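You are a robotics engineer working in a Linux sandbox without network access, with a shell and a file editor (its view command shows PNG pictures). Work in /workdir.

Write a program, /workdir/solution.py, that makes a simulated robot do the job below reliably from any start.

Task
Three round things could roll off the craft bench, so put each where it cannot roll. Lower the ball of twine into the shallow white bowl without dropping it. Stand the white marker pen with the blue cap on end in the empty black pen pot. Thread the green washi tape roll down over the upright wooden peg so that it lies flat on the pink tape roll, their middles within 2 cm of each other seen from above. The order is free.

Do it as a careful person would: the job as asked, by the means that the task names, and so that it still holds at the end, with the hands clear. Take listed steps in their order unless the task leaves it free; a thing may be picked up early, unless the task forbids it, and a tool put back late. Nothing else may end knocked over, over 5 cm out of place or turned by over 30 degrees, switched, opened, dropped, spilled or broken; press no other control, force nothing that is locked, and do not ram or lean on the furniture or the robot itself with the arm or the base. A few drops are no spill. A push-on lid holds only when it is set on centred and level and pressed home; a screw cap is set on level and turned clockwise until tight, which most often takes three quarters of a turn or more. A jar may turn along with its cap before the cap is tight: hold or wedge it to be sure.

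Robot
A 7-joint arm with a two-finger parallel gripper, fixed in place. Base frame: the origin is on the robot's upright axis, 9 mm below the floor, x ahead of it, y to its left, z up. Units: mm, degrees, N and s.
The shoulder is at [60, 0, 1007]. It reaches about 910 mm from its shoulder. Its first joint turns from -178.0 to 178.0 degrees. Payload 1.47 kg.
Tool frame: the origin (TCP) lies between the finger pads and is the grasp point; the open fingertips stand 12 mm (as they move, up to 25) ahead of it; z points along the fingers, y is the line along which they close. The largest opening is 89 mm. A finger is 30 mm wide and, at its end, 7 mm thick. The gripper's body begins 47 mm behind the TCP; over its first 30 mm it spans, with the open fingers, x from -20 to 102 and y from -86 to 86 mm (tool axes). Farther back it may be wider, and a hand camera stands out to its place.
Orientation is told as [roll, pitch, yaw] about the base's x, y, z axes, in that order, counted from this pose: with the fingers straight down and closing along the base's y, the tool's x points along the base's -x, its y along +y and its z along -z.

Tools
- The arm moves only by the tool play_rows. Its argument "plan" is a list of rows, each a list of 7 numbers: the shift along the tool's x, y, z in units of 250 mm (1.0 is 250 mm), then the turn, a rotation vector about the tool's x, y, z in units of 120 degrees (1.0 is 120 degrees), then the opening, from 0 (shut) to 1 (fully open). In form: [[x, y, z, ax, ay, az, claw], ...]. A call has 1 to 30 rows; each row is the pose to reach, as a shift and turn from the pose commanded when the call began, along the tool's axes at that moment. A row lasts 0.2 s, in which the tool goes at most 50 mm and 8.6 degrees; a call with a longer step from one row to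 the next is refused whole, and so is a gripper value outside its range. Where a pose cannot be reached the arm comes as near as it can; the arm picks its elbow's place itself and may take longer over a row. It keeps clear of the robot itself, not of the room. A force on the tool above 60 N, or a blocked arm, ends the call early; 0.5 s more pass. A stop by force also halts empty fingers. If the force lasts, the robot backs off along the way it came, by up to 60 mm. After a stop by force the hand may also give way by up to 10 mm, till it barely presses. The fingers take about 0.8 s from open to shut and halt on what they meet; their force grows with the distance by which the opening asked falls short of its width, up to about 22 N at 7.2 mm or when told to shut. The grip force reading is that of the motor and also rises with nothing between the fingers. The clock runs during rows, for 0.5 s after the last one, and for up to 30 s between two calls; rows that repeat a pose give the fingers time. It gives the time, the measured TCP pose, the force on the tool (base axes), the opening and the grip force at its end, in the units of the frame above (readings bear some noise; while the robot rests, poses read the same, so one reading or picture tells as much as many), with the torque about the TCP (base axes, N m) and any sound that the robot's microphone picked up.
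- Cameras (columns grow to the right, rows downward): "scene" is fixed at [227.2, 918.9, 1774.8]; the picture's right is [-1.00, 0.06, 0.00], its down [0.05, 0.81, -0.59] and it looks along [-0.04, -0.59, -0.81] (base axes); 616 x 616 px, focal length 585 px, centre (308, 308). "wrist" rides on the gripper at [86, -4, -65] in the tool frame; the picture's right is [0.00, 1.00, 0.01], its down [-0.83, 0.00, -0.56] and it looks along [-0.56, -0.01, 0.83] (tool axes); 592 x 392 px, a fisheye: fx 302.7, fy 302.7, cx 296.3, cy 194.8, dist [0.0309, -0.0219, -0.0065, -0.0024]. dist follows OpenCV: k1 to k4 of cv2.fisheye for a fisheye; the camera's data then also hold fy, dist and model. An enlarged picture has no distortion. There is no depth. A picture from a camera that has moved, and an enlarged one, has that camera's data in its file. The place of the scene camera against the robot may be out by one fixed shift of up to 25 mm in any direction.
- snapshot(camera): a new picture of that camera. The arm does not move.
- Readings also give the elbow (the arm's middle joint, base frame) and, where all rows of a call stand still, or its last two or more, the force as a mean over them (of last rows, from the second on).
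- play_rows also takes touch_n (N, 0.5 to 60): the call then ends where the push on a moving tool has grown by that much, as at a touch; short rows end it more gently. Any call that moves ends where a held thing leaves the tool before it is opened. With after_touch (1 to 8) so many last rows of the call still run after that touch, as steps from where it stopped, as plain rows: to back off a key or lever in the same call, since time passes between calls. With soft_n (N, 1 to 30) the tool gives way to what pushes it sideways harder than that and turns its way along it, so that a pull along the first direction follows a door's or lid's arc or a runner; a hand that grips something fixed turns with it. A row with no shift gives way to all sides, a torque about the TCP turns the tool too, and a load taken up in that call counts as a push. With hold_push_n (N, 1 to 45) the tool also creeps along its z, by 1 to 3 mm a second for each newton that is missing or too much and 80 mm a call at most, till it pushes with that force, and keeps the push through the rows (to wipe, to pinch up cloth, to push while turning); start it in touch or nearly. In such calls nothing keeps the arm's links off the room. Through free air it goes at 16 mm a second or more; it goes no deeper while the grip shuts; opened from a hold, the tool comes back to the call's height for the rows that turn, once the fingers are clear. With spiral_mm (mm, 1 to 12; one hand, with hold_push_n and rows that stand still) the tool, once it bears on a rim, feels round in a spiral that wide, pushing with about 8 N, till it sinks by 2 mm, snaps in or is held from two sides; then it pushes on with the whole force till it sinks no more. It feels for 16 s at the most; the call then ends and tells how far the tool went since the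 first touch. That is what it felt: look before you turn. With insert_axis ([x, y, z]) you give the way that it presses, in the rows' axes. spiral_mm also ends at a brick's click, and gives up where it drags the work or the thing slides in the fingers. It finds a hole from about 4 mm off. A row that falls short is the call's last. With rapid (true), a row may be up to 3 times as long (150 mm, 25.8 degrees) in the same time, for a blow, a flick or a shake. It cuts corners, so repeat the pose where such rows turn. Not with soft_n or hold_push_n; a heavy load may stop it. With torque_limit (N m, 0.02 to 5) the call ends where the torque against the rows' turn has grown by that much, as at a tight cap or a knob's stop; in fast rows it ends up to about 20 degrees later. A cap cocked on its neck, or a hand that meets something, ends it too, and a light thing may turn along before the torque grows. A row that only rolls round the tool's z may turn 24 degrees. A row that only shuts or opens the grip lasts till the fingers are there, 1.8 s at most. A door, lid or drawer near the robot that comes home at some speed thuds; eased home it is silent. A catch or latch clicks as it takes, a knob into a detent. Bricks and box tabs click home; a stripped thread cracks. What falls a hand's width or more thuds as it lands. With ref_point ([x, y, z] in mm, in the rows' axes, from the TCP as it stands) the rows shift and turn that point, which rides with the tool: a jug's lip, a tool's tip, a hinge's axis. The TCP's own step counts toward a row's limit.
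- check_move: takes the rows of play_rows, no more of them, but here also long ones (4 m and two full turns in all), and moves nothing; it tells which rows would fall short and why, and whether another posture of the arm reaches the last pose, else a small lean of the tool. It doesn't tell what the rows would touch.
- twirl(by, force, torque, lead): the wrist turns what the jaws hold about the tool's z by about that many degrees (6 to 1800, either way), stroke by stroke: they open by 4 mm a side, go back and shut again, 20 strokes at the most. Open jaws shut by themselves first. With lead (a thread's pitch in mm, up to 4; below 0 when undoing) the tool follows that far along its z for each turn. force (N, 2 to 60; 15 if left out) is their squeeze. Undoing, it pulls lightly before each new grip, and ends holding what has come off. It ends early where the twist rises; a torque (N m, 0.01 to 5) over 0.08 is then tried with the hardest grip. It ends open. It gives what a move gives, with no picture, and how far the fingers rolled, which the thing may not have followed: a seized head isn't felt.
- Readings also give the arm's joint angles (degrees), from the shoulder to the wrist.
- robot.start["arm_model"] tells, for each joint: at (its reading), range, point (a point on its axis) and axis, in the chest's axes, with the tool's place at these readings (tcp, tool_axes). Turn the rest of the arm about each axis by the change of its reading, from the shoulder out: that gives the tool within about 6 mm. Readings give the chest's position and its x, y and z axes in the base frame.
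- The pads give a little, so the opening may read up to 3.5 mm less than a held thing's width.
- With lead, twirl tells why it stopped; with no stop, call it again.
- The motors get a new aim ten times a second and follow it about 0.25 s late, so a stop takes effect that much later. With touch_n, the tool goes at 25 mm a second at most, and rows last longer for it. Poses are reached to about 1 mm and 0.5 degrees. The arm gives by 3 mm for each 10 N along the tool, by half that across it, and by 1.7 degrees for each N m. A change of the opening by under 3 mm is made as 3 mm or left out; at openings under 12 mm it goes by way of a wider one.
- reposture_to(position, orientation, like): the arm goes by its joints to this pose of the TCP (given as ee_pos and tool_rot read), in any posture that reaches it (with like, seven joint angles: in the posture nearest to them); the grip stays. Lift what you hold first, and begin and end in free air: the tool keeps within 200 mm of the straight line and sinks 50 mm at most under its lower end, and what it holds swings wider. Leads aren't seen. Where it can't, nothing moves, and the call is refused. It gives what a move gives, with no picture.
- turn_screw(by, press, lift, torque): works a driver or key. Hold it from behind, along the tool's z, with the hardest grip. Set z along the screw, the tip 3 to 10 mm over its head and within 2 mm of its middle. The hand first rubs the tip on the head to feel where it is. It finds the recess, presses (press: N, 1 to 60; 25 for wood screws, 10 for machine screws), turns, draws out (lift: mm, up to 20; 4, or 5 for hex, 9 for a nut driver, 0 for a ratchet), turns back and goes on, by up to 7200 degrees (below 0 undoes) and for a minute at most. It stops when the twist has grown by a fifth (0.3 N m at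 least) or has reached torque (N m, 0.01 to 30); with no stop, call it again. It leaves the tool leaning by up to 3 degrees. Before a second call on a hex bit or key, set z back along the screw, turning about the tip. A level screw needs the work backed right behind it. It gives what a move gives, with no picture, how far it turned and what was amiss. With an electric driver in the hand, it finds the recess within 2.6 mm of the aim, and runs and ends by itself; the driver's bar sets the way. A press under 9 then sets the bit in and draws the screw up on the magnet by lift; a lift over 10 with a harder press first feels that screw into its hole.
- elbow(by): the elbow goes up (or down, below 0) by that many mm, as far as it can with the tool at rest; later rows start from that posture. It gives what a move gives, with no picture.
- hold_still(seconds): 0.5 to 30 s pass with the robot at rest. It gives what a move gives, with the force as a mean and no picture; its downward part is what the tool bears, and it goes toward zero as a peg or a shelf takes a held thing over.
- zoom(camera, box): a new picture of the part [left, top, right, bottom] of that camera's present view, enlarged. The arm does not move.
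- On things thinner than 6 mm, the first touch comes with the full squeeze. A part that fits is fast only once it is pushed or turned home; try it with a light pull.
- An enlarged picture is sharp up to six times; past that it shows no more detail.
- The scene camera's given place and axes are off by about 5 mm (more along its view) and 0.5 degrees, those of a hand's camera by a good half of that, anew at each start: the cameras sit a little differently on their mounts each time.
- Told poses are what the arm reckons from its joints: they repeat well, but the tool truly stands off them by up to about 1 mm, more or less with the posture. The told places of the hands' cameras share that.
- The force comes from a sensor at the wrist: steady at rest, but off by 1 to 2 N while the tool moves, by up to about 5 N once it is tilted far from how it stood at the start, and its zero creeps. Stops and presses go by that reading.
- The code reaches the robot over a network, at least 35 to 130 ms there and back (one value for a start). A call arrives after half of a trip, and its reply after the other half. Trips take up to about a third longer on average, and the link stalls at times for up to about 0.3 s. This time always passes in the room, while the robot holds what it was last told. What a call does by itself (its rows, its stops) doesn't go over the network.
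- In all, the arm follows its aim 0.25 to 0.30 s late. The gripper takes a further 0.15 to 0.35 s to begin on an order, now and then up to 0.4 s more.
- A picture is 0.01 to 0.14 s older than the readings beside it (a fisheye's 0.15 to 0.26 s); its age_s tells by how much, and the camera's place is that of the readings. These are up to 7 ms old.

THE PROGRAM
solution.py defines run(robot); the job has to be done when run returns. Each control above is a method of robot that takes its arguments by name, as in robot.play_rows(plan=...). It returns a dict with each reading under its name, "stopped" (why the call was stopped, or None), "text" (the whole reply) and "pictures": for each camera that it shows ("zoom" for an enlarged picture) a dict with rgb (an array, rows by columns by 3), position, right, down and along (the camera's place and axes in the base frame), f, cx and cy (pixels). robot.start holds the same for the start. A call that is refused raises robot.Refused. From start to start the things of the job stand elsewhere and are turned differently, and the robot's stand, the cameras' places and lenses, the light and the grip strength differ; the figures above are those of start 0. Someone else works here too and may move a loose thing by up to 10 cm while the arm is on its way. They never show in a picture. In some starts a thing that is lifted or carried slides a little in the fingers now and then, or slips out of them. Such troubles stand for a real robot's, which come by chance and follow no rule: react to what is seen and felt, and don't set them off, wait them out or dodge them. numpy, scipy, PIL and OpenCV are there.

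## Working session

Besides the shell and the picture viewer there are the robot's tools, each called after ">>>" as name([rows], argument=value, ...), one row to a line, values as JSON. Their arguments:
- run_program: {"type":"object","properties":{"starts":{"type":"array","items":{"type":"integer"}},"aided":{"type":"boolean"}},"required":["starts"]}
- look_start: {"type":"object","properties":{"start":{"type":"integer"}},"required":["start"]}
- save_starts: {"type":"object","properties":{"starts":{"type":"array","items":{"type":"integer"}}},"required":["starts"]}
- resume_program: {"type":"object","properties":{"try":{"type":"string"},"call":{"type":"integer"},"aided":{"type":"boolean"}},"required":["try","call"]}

Start 0 reads:
time_s: 0.0
ee_pos: [391.9, 5.5, 1234.4]
tool_rot: [0.0, 0.0, 0.0]
force: [0.0, 0.0, 0.0]
ft_torque: [0.0, 0.0, 0.0]
opening: 88.7
finger_force: 0.1
joint angles: [-96.7, -46.9, 42.9, 87.1, 37.1, 124.6, 139.0]
elbow: [116.9, 182.2, 1235.0]
chest position: [0.0, -0.0, 1007.1]
chest axes: [[1.0, 0.0001, 0.0], [-0.0001, 1.0, 0.0], [0.0, 0.0, 1.0]]
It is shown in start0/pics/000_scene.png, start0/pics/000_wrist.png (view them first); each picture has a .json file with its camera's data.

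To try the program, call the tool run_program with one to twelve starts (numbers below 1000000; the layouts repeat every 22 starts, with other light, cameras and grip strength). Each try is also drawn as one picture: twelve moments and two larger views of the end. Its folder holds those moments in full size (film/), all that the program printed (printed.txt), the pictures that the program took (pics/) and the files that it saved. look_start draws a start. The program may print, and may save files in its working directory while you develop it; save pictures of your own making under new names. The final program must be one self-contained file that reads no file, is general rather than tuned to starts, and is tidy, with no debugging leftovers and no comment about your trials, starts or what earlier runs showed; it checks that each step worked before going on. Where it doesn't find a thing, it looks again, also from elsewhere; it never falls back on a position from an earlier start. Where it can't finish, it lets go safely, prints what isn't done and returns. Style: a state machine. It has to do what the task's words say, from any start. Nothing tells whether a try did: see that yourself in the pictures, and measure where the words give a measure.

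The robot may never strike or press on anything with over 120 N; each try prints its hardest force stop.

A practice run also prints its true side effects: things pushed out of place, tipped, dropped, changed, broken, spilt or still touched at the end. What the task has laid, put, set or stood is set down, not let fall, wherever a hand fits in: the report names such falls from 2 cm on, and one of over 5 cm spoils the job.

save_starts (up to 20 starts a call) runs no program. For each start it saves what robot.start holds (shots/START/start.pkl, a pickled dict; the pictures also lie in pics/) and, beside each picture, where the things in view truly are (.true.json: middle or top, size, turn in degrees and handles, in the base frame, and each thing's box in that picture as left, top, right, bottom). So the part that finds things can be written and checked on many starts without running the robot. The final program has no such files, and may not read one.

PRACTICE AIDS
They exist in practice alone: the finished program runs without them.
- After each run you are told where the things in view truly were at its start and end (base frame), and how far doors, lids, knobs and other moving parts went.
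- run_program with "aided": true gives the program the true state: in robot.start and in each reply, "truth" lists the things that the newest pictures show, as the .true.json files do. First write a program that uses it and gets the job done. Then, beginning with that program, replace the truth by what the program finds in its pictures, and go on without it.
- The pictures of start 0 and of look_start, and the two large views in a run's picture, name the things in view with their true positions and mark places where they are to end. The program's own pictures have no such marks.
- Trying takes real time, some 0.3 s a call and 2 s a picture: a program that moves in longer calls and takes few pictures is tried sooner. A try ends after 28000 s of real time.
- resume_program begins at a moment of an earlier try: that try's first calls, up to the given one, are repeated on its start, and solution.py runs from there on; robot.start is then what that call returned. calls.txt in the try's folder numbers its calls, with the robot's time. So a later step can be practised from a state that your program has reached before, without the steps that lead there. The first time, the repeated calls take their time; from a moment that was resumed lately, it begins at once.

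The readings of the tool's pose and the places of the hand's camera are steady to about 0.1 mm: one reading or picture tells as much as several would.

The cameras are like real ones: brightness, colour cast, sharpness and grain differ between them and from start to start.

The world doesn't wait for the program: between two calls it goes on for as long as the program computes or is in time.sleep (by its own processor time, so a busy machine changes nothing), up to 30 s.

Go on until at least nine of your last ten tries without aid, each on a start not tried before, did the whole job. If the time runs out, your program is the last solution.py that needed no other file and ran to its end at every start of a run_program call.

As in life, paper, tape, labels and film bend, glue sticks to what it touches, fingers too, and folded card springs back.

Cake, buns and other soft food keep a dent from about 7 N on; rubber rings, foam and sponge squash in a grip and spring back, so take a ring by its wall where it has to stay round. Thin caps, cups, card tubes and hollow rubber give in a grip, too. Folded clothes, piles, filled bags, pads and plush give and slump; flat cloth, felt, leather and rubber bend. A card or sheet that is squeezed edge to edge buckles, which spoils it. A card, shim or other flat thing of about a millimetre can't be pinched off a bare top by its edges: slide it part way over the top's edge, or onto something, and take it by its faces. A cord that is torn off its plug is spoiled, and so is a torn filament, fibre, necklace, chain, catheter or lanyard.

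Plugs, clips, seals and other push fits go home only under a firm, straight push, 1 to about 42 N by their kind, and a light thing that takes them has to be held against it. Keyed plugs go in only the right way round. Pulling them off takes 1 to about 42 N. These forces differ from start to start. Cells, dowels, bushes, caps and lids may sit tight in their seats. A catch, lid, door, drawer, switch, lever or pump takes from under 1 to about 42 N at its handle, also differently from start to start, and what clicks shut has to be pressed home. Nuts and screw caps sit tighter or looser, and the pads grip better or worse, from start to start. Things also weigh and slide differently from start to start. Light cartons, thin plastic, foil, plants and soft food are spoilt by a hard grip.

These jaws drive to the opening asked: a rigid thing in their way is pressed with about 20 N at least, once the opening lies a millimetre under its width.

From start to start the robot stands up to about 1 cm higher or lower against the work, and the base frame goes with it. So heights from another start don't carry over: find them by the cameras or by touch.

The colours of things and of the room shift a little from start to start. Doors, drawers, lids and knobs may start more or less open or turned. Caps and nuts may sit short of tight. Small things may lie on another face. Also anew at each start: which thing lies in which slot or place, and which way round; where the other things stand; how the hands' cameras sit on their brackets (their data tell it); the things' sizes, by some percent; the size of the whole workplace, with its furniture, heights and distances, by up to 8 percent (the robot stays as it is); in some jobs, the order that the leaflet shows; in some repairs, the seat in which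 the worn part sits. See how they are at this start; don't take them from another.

```bash
cd /workdir; ls -laR . | head -50; cat start0/pics/*.json; nproc; python3 -c "import cv2, scipy, numpy; print(cv2.__version__, scipy.__version__, numpy.__version__)"
```

```text
.:
total 16
drwxr-xr-x  4 agent agent 4096 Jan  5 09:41 .
drwxr-xr-x 22 root  root  4096 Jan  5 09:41 ..
drwxr-xr-x  2 agent agent 4096 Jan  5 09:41 pics
drwxr-xr-x  3 agent agent 4096 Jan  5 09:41 start0

./pics:
total 8
drwxr-xr-x 2 agent agent 4096 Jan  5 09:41 .
drwxr-xr-x 4 agent agent 4096 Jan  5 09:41 ..

./start0:
total 12
drwxr-xr-x 3 agent agent 4096 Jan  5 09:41 .
drwxr-xr-x 4 agent agent 4096 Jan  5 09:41 ..
drwxr-xr-x 2 agent agent 4096 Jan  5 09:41 pics

./start0/pics:
total 936
drwxr-xr-x 2 agent agent   4096 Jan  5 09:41 .
drwxr-xr-x 3 agent agent   4096 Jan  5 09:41 ..
-rw-r--r-- 1 agent agent    194 Jan  1  1970 000_scene.json
-rw-r--r-- 1 agent agent 614898 Jan  1  1970 000_scene.png
-rw-r--r-- 1 agent agent    270 Jan  1  1970 000_wrist.json
-rw-r--r-- 1 agent agent 320027 Jan  1  1970 000_wrist.png
{"position": [227.2, 918.9, 1774.8], "right": [-0.998, 0.0631, 0.0], "down": [0.051, 0.8069, -0.5885], "along": [-0.0371, -0.5873, -0.8085], "f": 585.3, "cx": 308.0, "cy": 308.0, "age_s": 0.071}{"position": [304.7, 0.2, 1300.3], "right": [0.0015, 1.0, -0.0105], "down": [0.8258, 0.0047, 0.5639], "along": [0.5639, -0.0095, -0.8258], "f": 302.7, "cx": 296.3, "cy": 194.8, "fy": 302.7, "dist": [0.0309, -0.0219, -0.0065, -0.0024], "model": "fisheye", "age_s": 0.253}2
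4.12.0 1.16.1 2.3.5
```

View /workdir/start0/pics/000_scene.png

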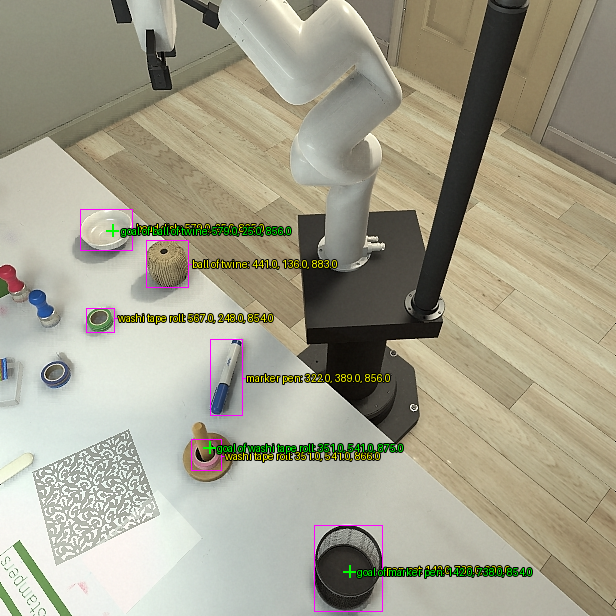

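View /workdir/start0/pics/000_wrist.png

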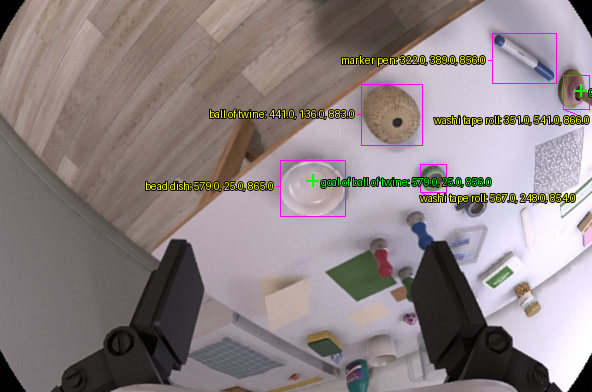

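>>> save_starts(starts=[0,1,2,3,4,5,6,7,8,9,10,11,12,13,14,15,16,17,18,19])

```text
shots/0: start.pkl, pics/000_scene.true.json, pics/000_wrist.true.json
shots/1: start.pkl, pics/000_scene.true.json, pics/000_wrist.true.json
shots/2: start.pkl, pics/000_scene.true.json, pics/000_wrist.true.json
shots/3: start.pkl, pics/000_scene.true.json, pics/000_wrist.true.json
shots/4: start.pkl, pics/000_scene.true.json, pics/000_wrist.true.json
shots/5: start.pkl, pics/000_scene.true.json, pics/000_wrist.true.json
shots/6: start.pkl, pics/000_scene.true.json, pics/000_wrist.true.json
shots/7: start.pkl, pics/000_scene.true.json, pics/000_wrist.true.json
shots/8: start.pkl, pics/000_scene.true.json, pics/000_wrist.true.json
shots/9: start.pkl, pics/000_scene.true.json, pics/000_wrist.true.json
shots/10: start.pkl, pics/000_scene.true.json, pics/000_wrist.true.json
shots/11: start.pkl, pics/000_scene.true.json, pics/000_wrist.true.json
shots/12: start.pkl, pics/000_scene.true.json, pics/000_wrist.true.json
shots/13: start.pkl, pics/000_scene.true.json, pics/000_wrist.true.json
shots/14: start.pkl, pics/000_scene.true.json, pics/000_wrist.true.json
shots/15: start.pkl, pics/000_scene.true.json, pics/000_wrist.true.json
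shots/16: start.pkl, pics/000_scene.true.json, pics/000_wrist.true.json
shots/17: start.pkl, pics/000_scene.true.json, pics/000_wrist.true.json
shots/18: start.pkl, pics/000_scene.true.json, pics/000_wrist.true.json
shots/19: start.pkl, pics/000_scene.true.json, pics/000_wrist.true.json
```

>>> save_starts(starts=[20,21,22,23,24,25,26,27,28,29,30,31,32,33,34,35,36,37,38,39])

```text
shots/20: start.pkl, pics/000_scene.true.json, pics/000_wrist.true.json
shots/21: start.pkl, pics/000_scene.true.json, pics/000_wrist.true.json
shots/22: start.pkl, pics/000_scene.true.json, pics/000_wrist.true.json
shots/23: start.pkl, pics/000_scene.true.json, pics/000_wrist.true.json
shots/24: start.pkl, pics/000_scene.true.json, pics/000_wrist.true.json
shots/25: start.pkl, pics/000_scene.true.json, pics/000_wrist.true.json
shots/26: start.pkl, pics/000_scene.true.json, pics/000_wrist.true.json
shots/27: start.pkl, pics/000_scene.true.json, pics/000_wrist.true.json
shots/28: start.pkl, pics/000_scene.true.json, pics/000_wrist.true.json
shots/29: start.pkl, pics/000_scene.true.json, pics/000_wrist.true.json
shots/30: start.pkl, pics/000_scene.true.json, pics/000_wrist.true.json
shots/31: start.pkl, pics/000_scene.true.json, pics/000_wrist.true.json
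shots/32: start.pkl, pics/000_scene.true.json, pics/000_wrist.true.json
shots/33: start.pkl, pics/000_scene.true.json, pics/000_wrist.true.json
shots/34: start.pkl, pics/000_scene.true.json, pics/000_wrist.true.json
shots/35: start.pkl, pics/000_scene.true.json, pics/000_wrist.true.json
shots/36: start.pkl, pics/000_scene.true.json, pics/000_wrist.true.json
shots/37: start.pkl, pics/000_scene.true.json, pics/000_wrist.true.json
shots/38: start.pkl, pics/000_scene.true.json, pics/000_wrist.true.json
shots/39: start.pkl, pics/000_scene.true.json, pics/000_wrist.true.json
```

```bash
cd /workdir; ls shots/0 shots/0/pics; cat shots/0/pics/*.true.json; python3 -c "
import pickle
d=pickle.load(open('shots/0/start.pkl','rb'))
for k,v in d.items():
    if k=='pictures':
        for c,p in v.items(): print(c,{a:(b if a!='rgb' else b.shape) for a,b in p.items()})
    else: print(k,repr(v))
"
```

```text
shots/0:
pics
start.pkl

shots/0/pics:
000_scene.json
000_scene.png
000_scene.true.json
000_wrist.json
000_wrist.png
000_wrist.true.json
{"time_s": 0.0, "things": [{"name": "ball of twine", "centre": [441.0, 136.0, 883.0], "size": [76.0, 76.0, 73.0], "yaw": -29.0, "tilt": 0, "foot_top_z": [846.0, 919.0], "box": [146, 240, 188, 287]}, {"name": "bead dish", "centre": [579.0, 25.0, 865.0], "size": [108.0, 106.0, 38.0], "yaw": -130.0, "tilt": 0, "foot_top_z": [846.0, 884.0], "box": [80, 209, 132, 250]}, {"name": "marker pen", "centre": [322.0, 389.0, 856.0], "size": [148.0, 22.0, 20.0], "yaw": 76.0, "tilt": 0, "foot_top_z": [846.0, 866.0], "box": [210, 339, 242, 415]}, {"name": "pen pot", "centre": [142.0, 738.0, 900.0], "size": [88.0, 88.0, 108.0], "yaw": 123.0, "tilt": 0, "foot_top_z": [846.0, 954.0], "box": [314, 525, 382, 611]}, {"name": "washi tape roll", "centre": [567.0, 248.0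, 854.0], "size": [47.0, 47.0, 16.0], "yaw": -116.0, "tilt": 0, "foot_top_z": [846.0, 862.0], "box": [86, 308, 114, 332]}, {"name": "washi tape roll", "centre": [351.0, 541.0, 866.0], "size": [47.0, 47.0, 16.0], "yaw": 3.0, "tilt": 0, "foot_top_z": [858.0, 874.0], "box": [191, 439, 221, 470]}]}{"time_s": 0.0, "things": [{"name": "ball of twine", "centre": [441.0, 136.0, 883.0], "size": [76.0, 76.0, 73.0], "yaw": -29.0, "tilt": 0, "foot_top_z": [846.0, 919.0], "box": [361, 84, 422, 145]}, {"name": "bead dish", "centre": [579.0, 25.0, 865.0], "size": [108.0, 106.0, 38.0], "yaw": -130.0, "tilt": 0, "foot_top_z": [846.0, 884.0], "box": [280, 160, 345, 216]}, {"name": "marker pen", "centre": [322.0, 389.0, 856.0], "size": [148.0, 22.0, 20.0], "yaw": 76.0, "tilt": 0, "foot_top_z": [846.0, 866.0], "box": [492, 33, 556, 83]}, {"name": "pen pot", "centre": [142.0, 738.0, 900.0], "size": [88.0, 88.0, 108.0], "yaw": 123.0, "tilt": 0, "foot_top_z": [846.0, 954.0]}, {"name": "washi tape roll", "centre": [567.0, 248.0, 854.0], "size": [47.0, 47.0, 16.0], "yaw": -116.0, "tilt": 0, "foot_top_z": [846.0, 862.0], "box": [420, 164, 446, 192]}, {"name": "washi tape roll", "centre": [351.0, 541.0, 866.0], "size": [47.0, 47.0, 16.0], "yaw": 3.0, "tilt": 0, "foot_top_z": [858.0, 874.0], "box": [563, 75, 589, 109]}]}stopped None
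text 'time_s: 0.0\nee_pos: [391.9, 5.5, 1234.4]\ntool_rot: [0.0, 0.0, 0.0]\nforce: [0.0, 0.0, 0.0]\nft_torque: [0.0, 0.0, 0.0]\nopening: 88.7\nfinger_force: 0.1\njoint angles: [-96.7, -46.9, 42.9, 87.1, 37.1, 124.6, 139.0]\nelbow: [116.9, 182.2, 1235.0]\nchest position: [0.0, -0.0, 1007.1]\nchest axes: [[1.0, 0.0001, 0.0], [-0.0001, 1.0, 0.0], [0.0, 0.0, 1.0]]'
time_s 0.0
ee_pos [391.9, 5.5, 1234.4]
tool_rot [0.0, 0.0, 0.0]
force [0.0, 0.0, 0.0]
ft_torque [0.0, 0.0, 0.0]
opening 88.7
finger_force 0.1
joint angles [-96.7, -46.9, 42.9, 87.1, 37.1, 124.6, 139.0]
elbow [116.9, 182.2, 1235.0]
chest position [0.0, -0.0, 1007.1]
chest axes [[1.0, 0.0001, 0.0], [-0.0001, 1.0, 0.0], [0.0, 0.0, 1.0]]
scene {'position': array([ 227.2,  918.9, 1774.8]), 'right': array([-0.998 ,  0.0631,  0.    ]), 'down': array([ 0.051 ,  0.8069, -0.5885]), 'along': array([-0.0371, -0.5873, -0.8085]), 'f': 585.3, 'cx': 308.0, 'cy': 308.0, 'age_s': 0.071, 'rgb': (616, 616, 3)}
wrist {'position': array([3.0470e+02, 2.0000e-01, 1.3003e+03]), 'right': array([ 0.0015,  1.    , -0.0105]), 'down': array([0.8258, 0.0047, 0.5639]), 'along': array([ 0.5639, -0.0095, -0.8258]), 'f': 302.7, 'cx': 296.3, 'cy': 194.8, 'fy': 302.7, 'dist': array([ 0.0309, -0.0219, -0.0065, -0.0024]), 'model': 'fisheye', 'age_s': 0.253, 'rgb': (392, 592, 3)}
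arm_model {'at': [-96.71, -46.86, 42.89, 87.1, 37.12, 124.59, 138.98], 'range': [[-175.0, 175.0], [-116.0, 118.0], [-175.0, 175.0], [-3.0, 181.0], [-175.0, 175.0], [-95.0, 178.0], [-175.0, 175.0]], 'point': [[60.0, 0.0, 0.0], [60.0, 0.0, 0.0], [85.0, 212.3, 200.4], [117.4, 182.0, 228.4], [334.2, 55.5, 474.0], [334.2, 55.5, 474.0], [391.6, 5.6, 377.1]], 'axis': [[0.0, 0.0, 1.0], [0.9932, -0.1168, 0.0], [0.0853, 0.7247, 0.6838], [0.7821, 0.3766, -0.4966], [0.6209, -0.5397, 0.5686], [0.6561, 0.7547, -0.0001], [0.0008, -0.0008, -1.0]], 'slides': [False, False, False, False, False, False, False], 'tcp': [391.8, 5.5, 227.3], 'tool_axes': [[-1.0, -0.0003, -0.0008], [-0.0003, 1.0, -0.0008], [0.0008, -0.0008, -1.0]]}
```

```bash
cd /workdir; mkdir -p dev view; cat > dev/mont.py <<'E'
import pickle,cv2,numpy as np,sys
def mont(ims,cols):
    h=max(i.shape[0] for i in ims);w=max(i.shape[1] for i in ims)
    rows=(len(ims)+cols-1)//cols
    o=np.zeros((rows*h,cols*w,3),np.uint8)
    for k,i in enumerate(ims): o[k//cols*h:k//cols*h+i.shape[0],k%cols*w:k%cols*w+i.shape[1]]=i
    return o
if __name__=='__main__':
  for cam in ('scene','wrist'):
    for g in range(4):
        ims=[]
        for s in range(g*6,g*6+6):
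            im=pickle.load(open(f'shots/{s}/start.pkl','rb'))['pictures'][cam]['rgb'][:,:,::-1].copy()
            cv2.putText(im,str(s),(5,25),0,0.9,(0,0,255),2);ims.append(im)
        cv2.imwrite(f'view/{cam}{g}.png',mont(ims,3))
E
python3 dev/mont.py
```

```text
(no output)
```

View /workdir/view/scene0.png

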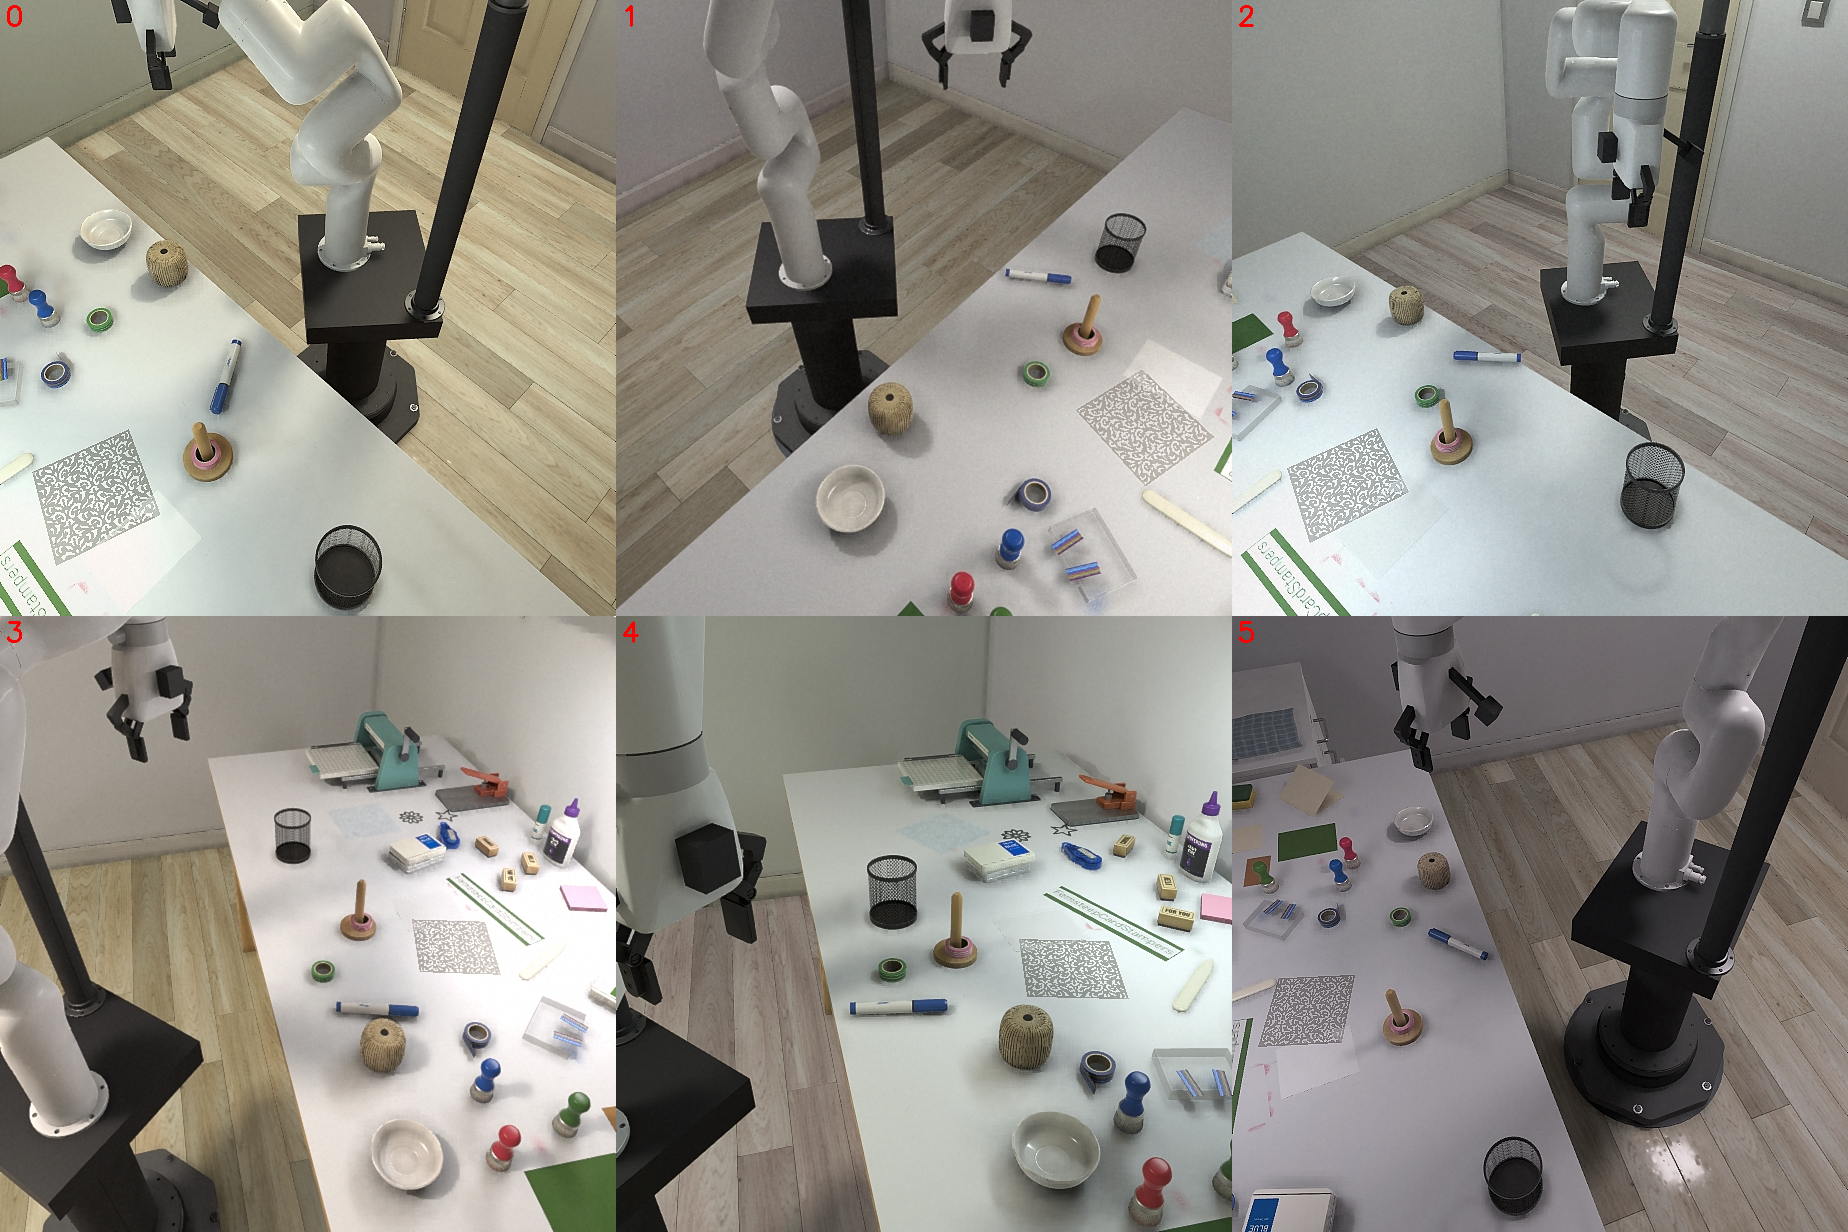

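View /workdir/view/scene1.png

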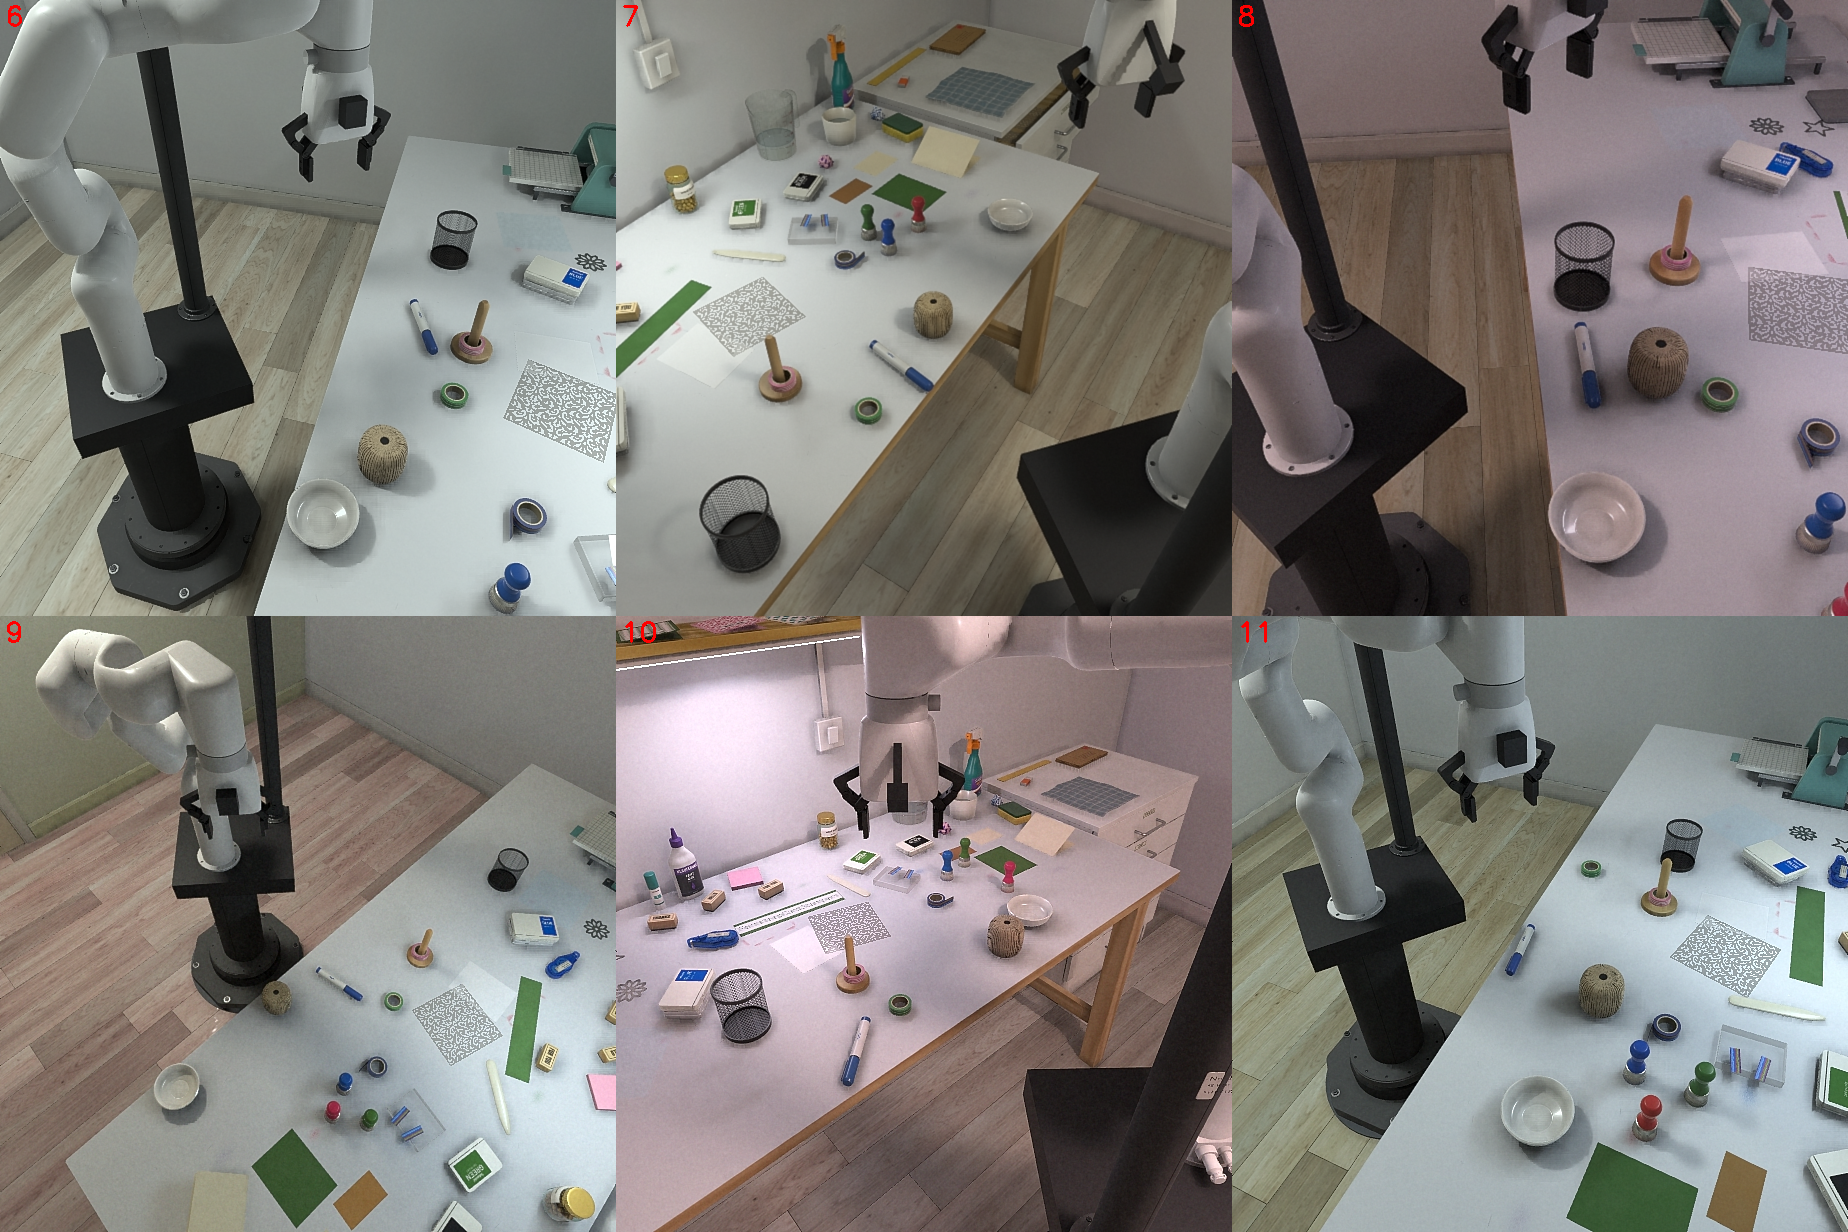

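```bash
cd /workdir; cat > dev/tr.py <<'E'
import json,pickle
for s in range(0,26):
    t=json.load(open(f'shots/{s}/pics/000_scene.true.json'))['things']
    d=pickle.load(open(f'shots/{s}/start.pkl','rb'))
    print(s,'ee',d['ee_pos'],d['tool_rot'],'sh',d['chest position'][2],'cam',d['pictures']['scene']['position'], 'tab',t[0]['foot_top_z'][0])
    print('    ',' | '.join('%s %d,%d %s y%d%s'%(x['name'].split()[0][:4],x['centre'][0],x['centre'][1],'x'.join('%d'%v for v in x['size']),x['yaw'],'' if 'box' in x else ' NOBOX') for x in t))
E
python3 dev/tr.py
```

```text
0 ee [391.9, 5.5, 1234.4] [0.0, 0.0, 0.0] sh 1007.1 cam [ 227.2  918.9 1774.8] tab 846.0
     ball 441,136 76x76x73 y-29 | bead 579,25 108x106x38 y-130 | mark 322,389 148x22x20 y76 | pen 142,738 88x88x108 y123 | wash 567,248 47x47x16 y-116 | wash 351,541 47x47x16 y3
1 ee [141.9, 364.8, 1248.0] [0.0, 0.0, 0.0] sh 1007.1 cam [1005.6  239.  1680.1] tab 835.0
     ball 530,197 73x73x70 y-28 | bead 679,132 103x101x36 y48 | mark 215,518 137x21x18 y76 | pen 170,697 81x81x100 y54 | wash 460,464 47x47x16 y12 | wash 388,571 47x47x16 y-121
2 ee [90.9, 392.8, 1199.3] [0.0, 0.0, 0.0] sh 1007.1 cam [ 346.5 1122.7 1584.2] tab 820.0
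     ball 517,143 74x74x71 y-179 | bead 698,43 105x102x37 y-59 | mark 343,315 143x22x19 y-12 | pen 111,696 85x85x104 y-74 | wash 468,411 46x46x16 y-74 | wash 426,533 46x46x16 y80
3 ee [18.7, 385.4, 1228.0] [-0.1, 0.0, 0.0] sh 1007.0 cam [ 675.1 -217.3 1585.3] tab 809.0
     ball 485,315 71x71x68 y149 | bead 592,170 101x98x35 y36 | mark 436,399 148x22x20 y27 | pen 29,750 88x88x107 y-103 | wash 303,432 45x45x16 y25 | wash 304,589 45x45x16 y-29
4 ee [390.8, 27.6, 1183.0] [0.0, 0.0, 0.0] sh 1006.9 cam [ 777.5 -227.8 1491.7] tab 819.0
     ball 517,424 72x72x69 y-147 | bead 631,279 102x100x36 y111 | mark 315,398 150x23x20 y37 | pen 145,614 89x89x109 y89 | wash 249,471 46x46x16 y74 | wash 314,575 46x46x16 y-113
5 ee [363.7, 286.5, 1106.3] [0.0, 0.0, 0.0] sh 1006.9 cam [-138.   878.7 1588.5] tab 720.0
     ball 476,245 63x63x60 y38 | bead 620,129 90x87x31 y-144 | mark 333,367 129x19x17 y2 | pen 8,688 76x76x93 y151 | wash 473,367 41x41x14 y-51 | wash 313,561 41x41x14 y-51
6 ee [168.1, 378.4, 1189.3] [0.0, 0.0, 0.0] sh 1006.9 cam [ 857.6   45.9 1572.9] tab 831.0
     ball 476,325 72x72x69 y-36 | bead 525,204 102x99x36 y164 | mark 236,555 145x22x19 y-17 | pen 57,743 86x86x105 y-91 | wash 408,510 47x47x16 y-160 | wash 324,607 47x47x16 y-2 | tape 321,612 78x78x122 y-27
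7 ee [384.3, 35.5, 1139.3] [0.0, 0.0, 0.0] sh 1007.1 cam [-302.2  522.4 1546.6] tab 739.0
     ball 446,257 64x64x62 y-23 | bead 684,15 92x89x32 y163 | mark 372,337 134x20x18 y-152 | pen 146,606 80x80x98 y60 | wash 300,407 41x41x14 y-180 | wash 392,523 41x41x14 y-142
8 ee [269.1, 284.7, 1257.3] [0.0, 0.0, 0.0] sh 1007.0 cam [ 690.3 -231.  1591.8] tab 845.0
     ball 415,342 76x76x73 y69 | bead 489,113 108x105x38 y-118 | mark 330,297 145x22x19 y-44 | pen 230,414 86x86x105 y50 | wash 498,372 47x47x16 y34 | wash 308,557 47x47x16 y176
9 ee [376.1, 109.1, 1157.1] [0.0, 0.0, 0.0] sh 1007.0 cam [ 994.2  209.5 1760.9] tab 748.0
     ball 545,154 66x66x63 y164 | bead 726,-61 94x91x33 y-61 | mark 510,302 129x19x17 y48 | pen 223,794 76x76x94 y5 | wash 564,426 43x43x15 y62 | wash 442,513 43x43x15 y-31
10 ee [311.7, 405.3, 1085.7] [0.0, 0.0, -0.1] sh 1007.0 cam [-362.6  373.7 1416.1] tab 729.0
     ball 474,208 69x69x66 y124 | bead 574,141 98x96x34 y-90 | mark 211,486 133x20x18 y172 | pen 274,678 79x79x97 y169 | wash 312,416 41x41x14 y-4 | wash 385,503 41x41x14 y84 | tape 381,506 63x63x109 y-47 | whit 484,611 95x125x0 y-47
11 ee [426.7, 202.2, 1131.1] [0.0, 0.0, 0.1] sh 1007.0 cam [1056.4  -81.  1530.1] tab 791.0
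     ball 591,300 74x74x70 y-76 | bead 729,102 105x102x37 y152 | mark 412,235 130x20x17 y-45 | pen 326,685 77x77x94 y-169 | wash 260,491 45x45x15 y-13 | wash 422,557 45x45x15 y15 | blue 735,269 35x35x81 y-14 | end 682,341 46x15x0 y-52 NOBOX
12 ee [388.2, 245.2, 1130.9] [0.0, 0.0, 0.0] sh 1007.1 cam [  61.   890.9 1590.9] tab 736.0
     ball 582,297 67x67x64 y1 | bead 685,64 96x93x34 y-157 | mark 286,412 129x19x17 y-19 | pen 242,707 76x76x94 y-23 | wash 493,417 41x41x14 y176 | wash 426,501 41x41x14 y119 | tape 428,497 63x63x110 y-31
13 ee [142.9, 488.5, 1123.5] [0.0, 0.0, 0.1] sh 1007.2 cam [ 614.9 -380.6 1367.6] tab 727.0
     ball 566,234 64x64x61 y147 | bead 685,155 91x89x32 y64 | mark 424,392 134x20x18 y-4 | pen 289,581 80x80x98 y10 | wash 430,628 41x41x14 y101 | wash 437,544 41x41x14 y-28
14 ee [181.1, 436.8, 1133.2] [0.0, 0.0, 0.1] sh 1007.1 cam [ 804.4 -140.8 1688.6] tab 758.0
     ball 654,165 66x66x63 y115 | bead 749,68 94x92x33 y-49 | mark 326,356 126x19x17 y-38 | pen 206,518 74x74x91 y46 | wash 452,313 43x43x15 y-78 | wash 341,525 43x43x15 y-177 | tape 346,525 74x74x127 y-55
15 ee [286.5, 261.4, 1230.0] [0.0, 0.0, 0.0] sh 1006.9 cam [ -50.9  807.5 1654.5] tab 826.0
     ball 592,225 75x75x71 y-11 | bead 525,53 106x103x37 y-150 | mark 424,283 136x21x18 y-87 | pen 159,640 81x81x99 y54 | wash 276,307 46x46x16 y-74 | wash 384,481 46x46x16 y-106 | tape 383,479 80x80x130 y-45
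16 ee [467.9, 250.0, 1055.9] [0.0, 0.0, 0.0] sh 1007.0 cam [  92.5  908.  1524.7] tab 716.0
     ball 473,483 64x64x61 y64 | bead 632,146 91x89x32 y102 | mark 410,356 133x20x18 y-172 | pen 128,581 79x79x97 y128 | wash 277,503 41x41x14 y21 | wash 347,568 41x41x14 y-138 | red 697,281 32x32x73 y-46 | end 627,418 42x14x0 y-41 NOBOX | wash 630,442 41x41x14 y-41 | blue 741,401 32x32x73 y-27
17 ee [410.7, 19.4, 1246.4] [0.0, 0.1, -0.1] sh 1007.0 cam [ 196.9  915.9 1903.7] tab 836.0
     ball 384,380 78x78x75 y-40 | bead 797,72 111x108x39 y86 | mark 207,520 136x21x18 y-168 | pen 24,730 80x80x99 y-20 | wash 534,337 47x47x16 y44 | wash 328,627 47x47x16 y154
18 ee [355.7, 295.8, 1101.9] [0.0, 0.0, 0.0] sh 1006.9 cam [ 844.8  187.8 1761.4] tab 755.0
     ball 474,485 66x66x63 y160 | bead 695,177 94x92x33 y-21 | mark 285,493 124x19x17 y81 | pen -8,815 73x73x90 y-71 | wash 323,386 43x43x15 y154 | wash 282,635 43x43x15 y28
19 ee [397.5, 237.0, 1156.4] [0.1, 0.0, 0.1] sh 1007.1 cam [-125.3  661.3 1631.9] tab 827.0
     ball 548,250 77x77x74 y-161 | bead 709,120 110x107x38 y70 | mark 564,448 138x21x18 y-43 | pen 307,690 82x82x100 y-179 | wash 269,498 47x47x16 y20 | wash 383,594 47x47x16 y-73
20 ee [224.2, 277.6, 1039.5] [0.0, 0.0, 0.0] sh 1007.1 cam [1252.7  144.3 1376.7] tab 718.0
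     ball 611,140 70x70x67 y-30 | bead 760,26 99x97x35 y-76 | mark 460,371 116x18x15 y-102 | pen 263,659 69x69x84 y-57 | wash 568,413 41x41x14 y-71 | wash 437,537 41x41x14 y30 | tape 438,532 63x63x121 y-54
21 ee [322.0, 332.4, 1133.0] [0.1, 0.0, 0.0] sh 1007.0 cam [ -66.1  818.4 1551.2] tab 738.0
     ball 394,349 65x65x62 y-159 | bead 690,98 92x90x32 y-168 | mark 205,449 126x19x17 y-144 | pen 76,542 74x74x91 y66 | wash 311,394 42x42x14 y-32 | wash 262,591 42x42x14 y153
22 ee [360.4, 92.1, 1166.8] [0.0, -0.1, 0.1] sh 1007.4 cam [ 659.8  -85.3 1831. ] tab 846.0
     ball 441,136 76x76x73 y-29 | bead 579,25 108x106x38 y-130 | mark 322,389 148x22x20 y76 | pen 142,738 88x88x108 y123 | wash 567,248 47x47x16 y-116 | wash 351,541 47x47x16 y3 | blue 666,237 36x36x85 y6
23 ee [389.7, 249.8, 1195.7] [0.0, 0.0, 0.0] sh 1007.0 cam [1104.   236.6 1557.3] tab 835.0
     ball 530,197 73x73x70 y-28 | bead 679,132 103x101x36 y48 | mark 215,518 137x21x18 y76 | pen 170,697 81x81x100 y54 | wash 461,464 47x47x16 y11 | wash 388,571 47x47x16 y-121
24 ee [316.5, 50.1, 1196.8] [0.2, -0.2, -0.2] sh 1007.1 cam [ 881.9 -166.5 1692.9] tab 820.0
     ball 517,143 74x74x71 y-179 | bead 698,43 105x102x37 y-59 | mark 343,315 143x22x19 y-12 | pen 111,696 85x85x104 y-74 | wash 468,411 46x46x16 y-74 | wash 426,533 46x46x16 y80
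25 ee [168.6, 431.0, 1195.6] [0.0, 0.0, 0.0] sh 1006.8 cam [ 795.8 -116.9 1586.3] tab 809.0
     ball 485,315 71x71x68 y149 | bead 592,170 101x98x35 y36 | mark 436,399 148x22x20 y27 | pen 29,750 88x88x107 y-103 | wash 303,432 45x45x16 y25 | wash 304,589 45x45x16 y-29 | tape 299,586 77x77x128 y-55
```

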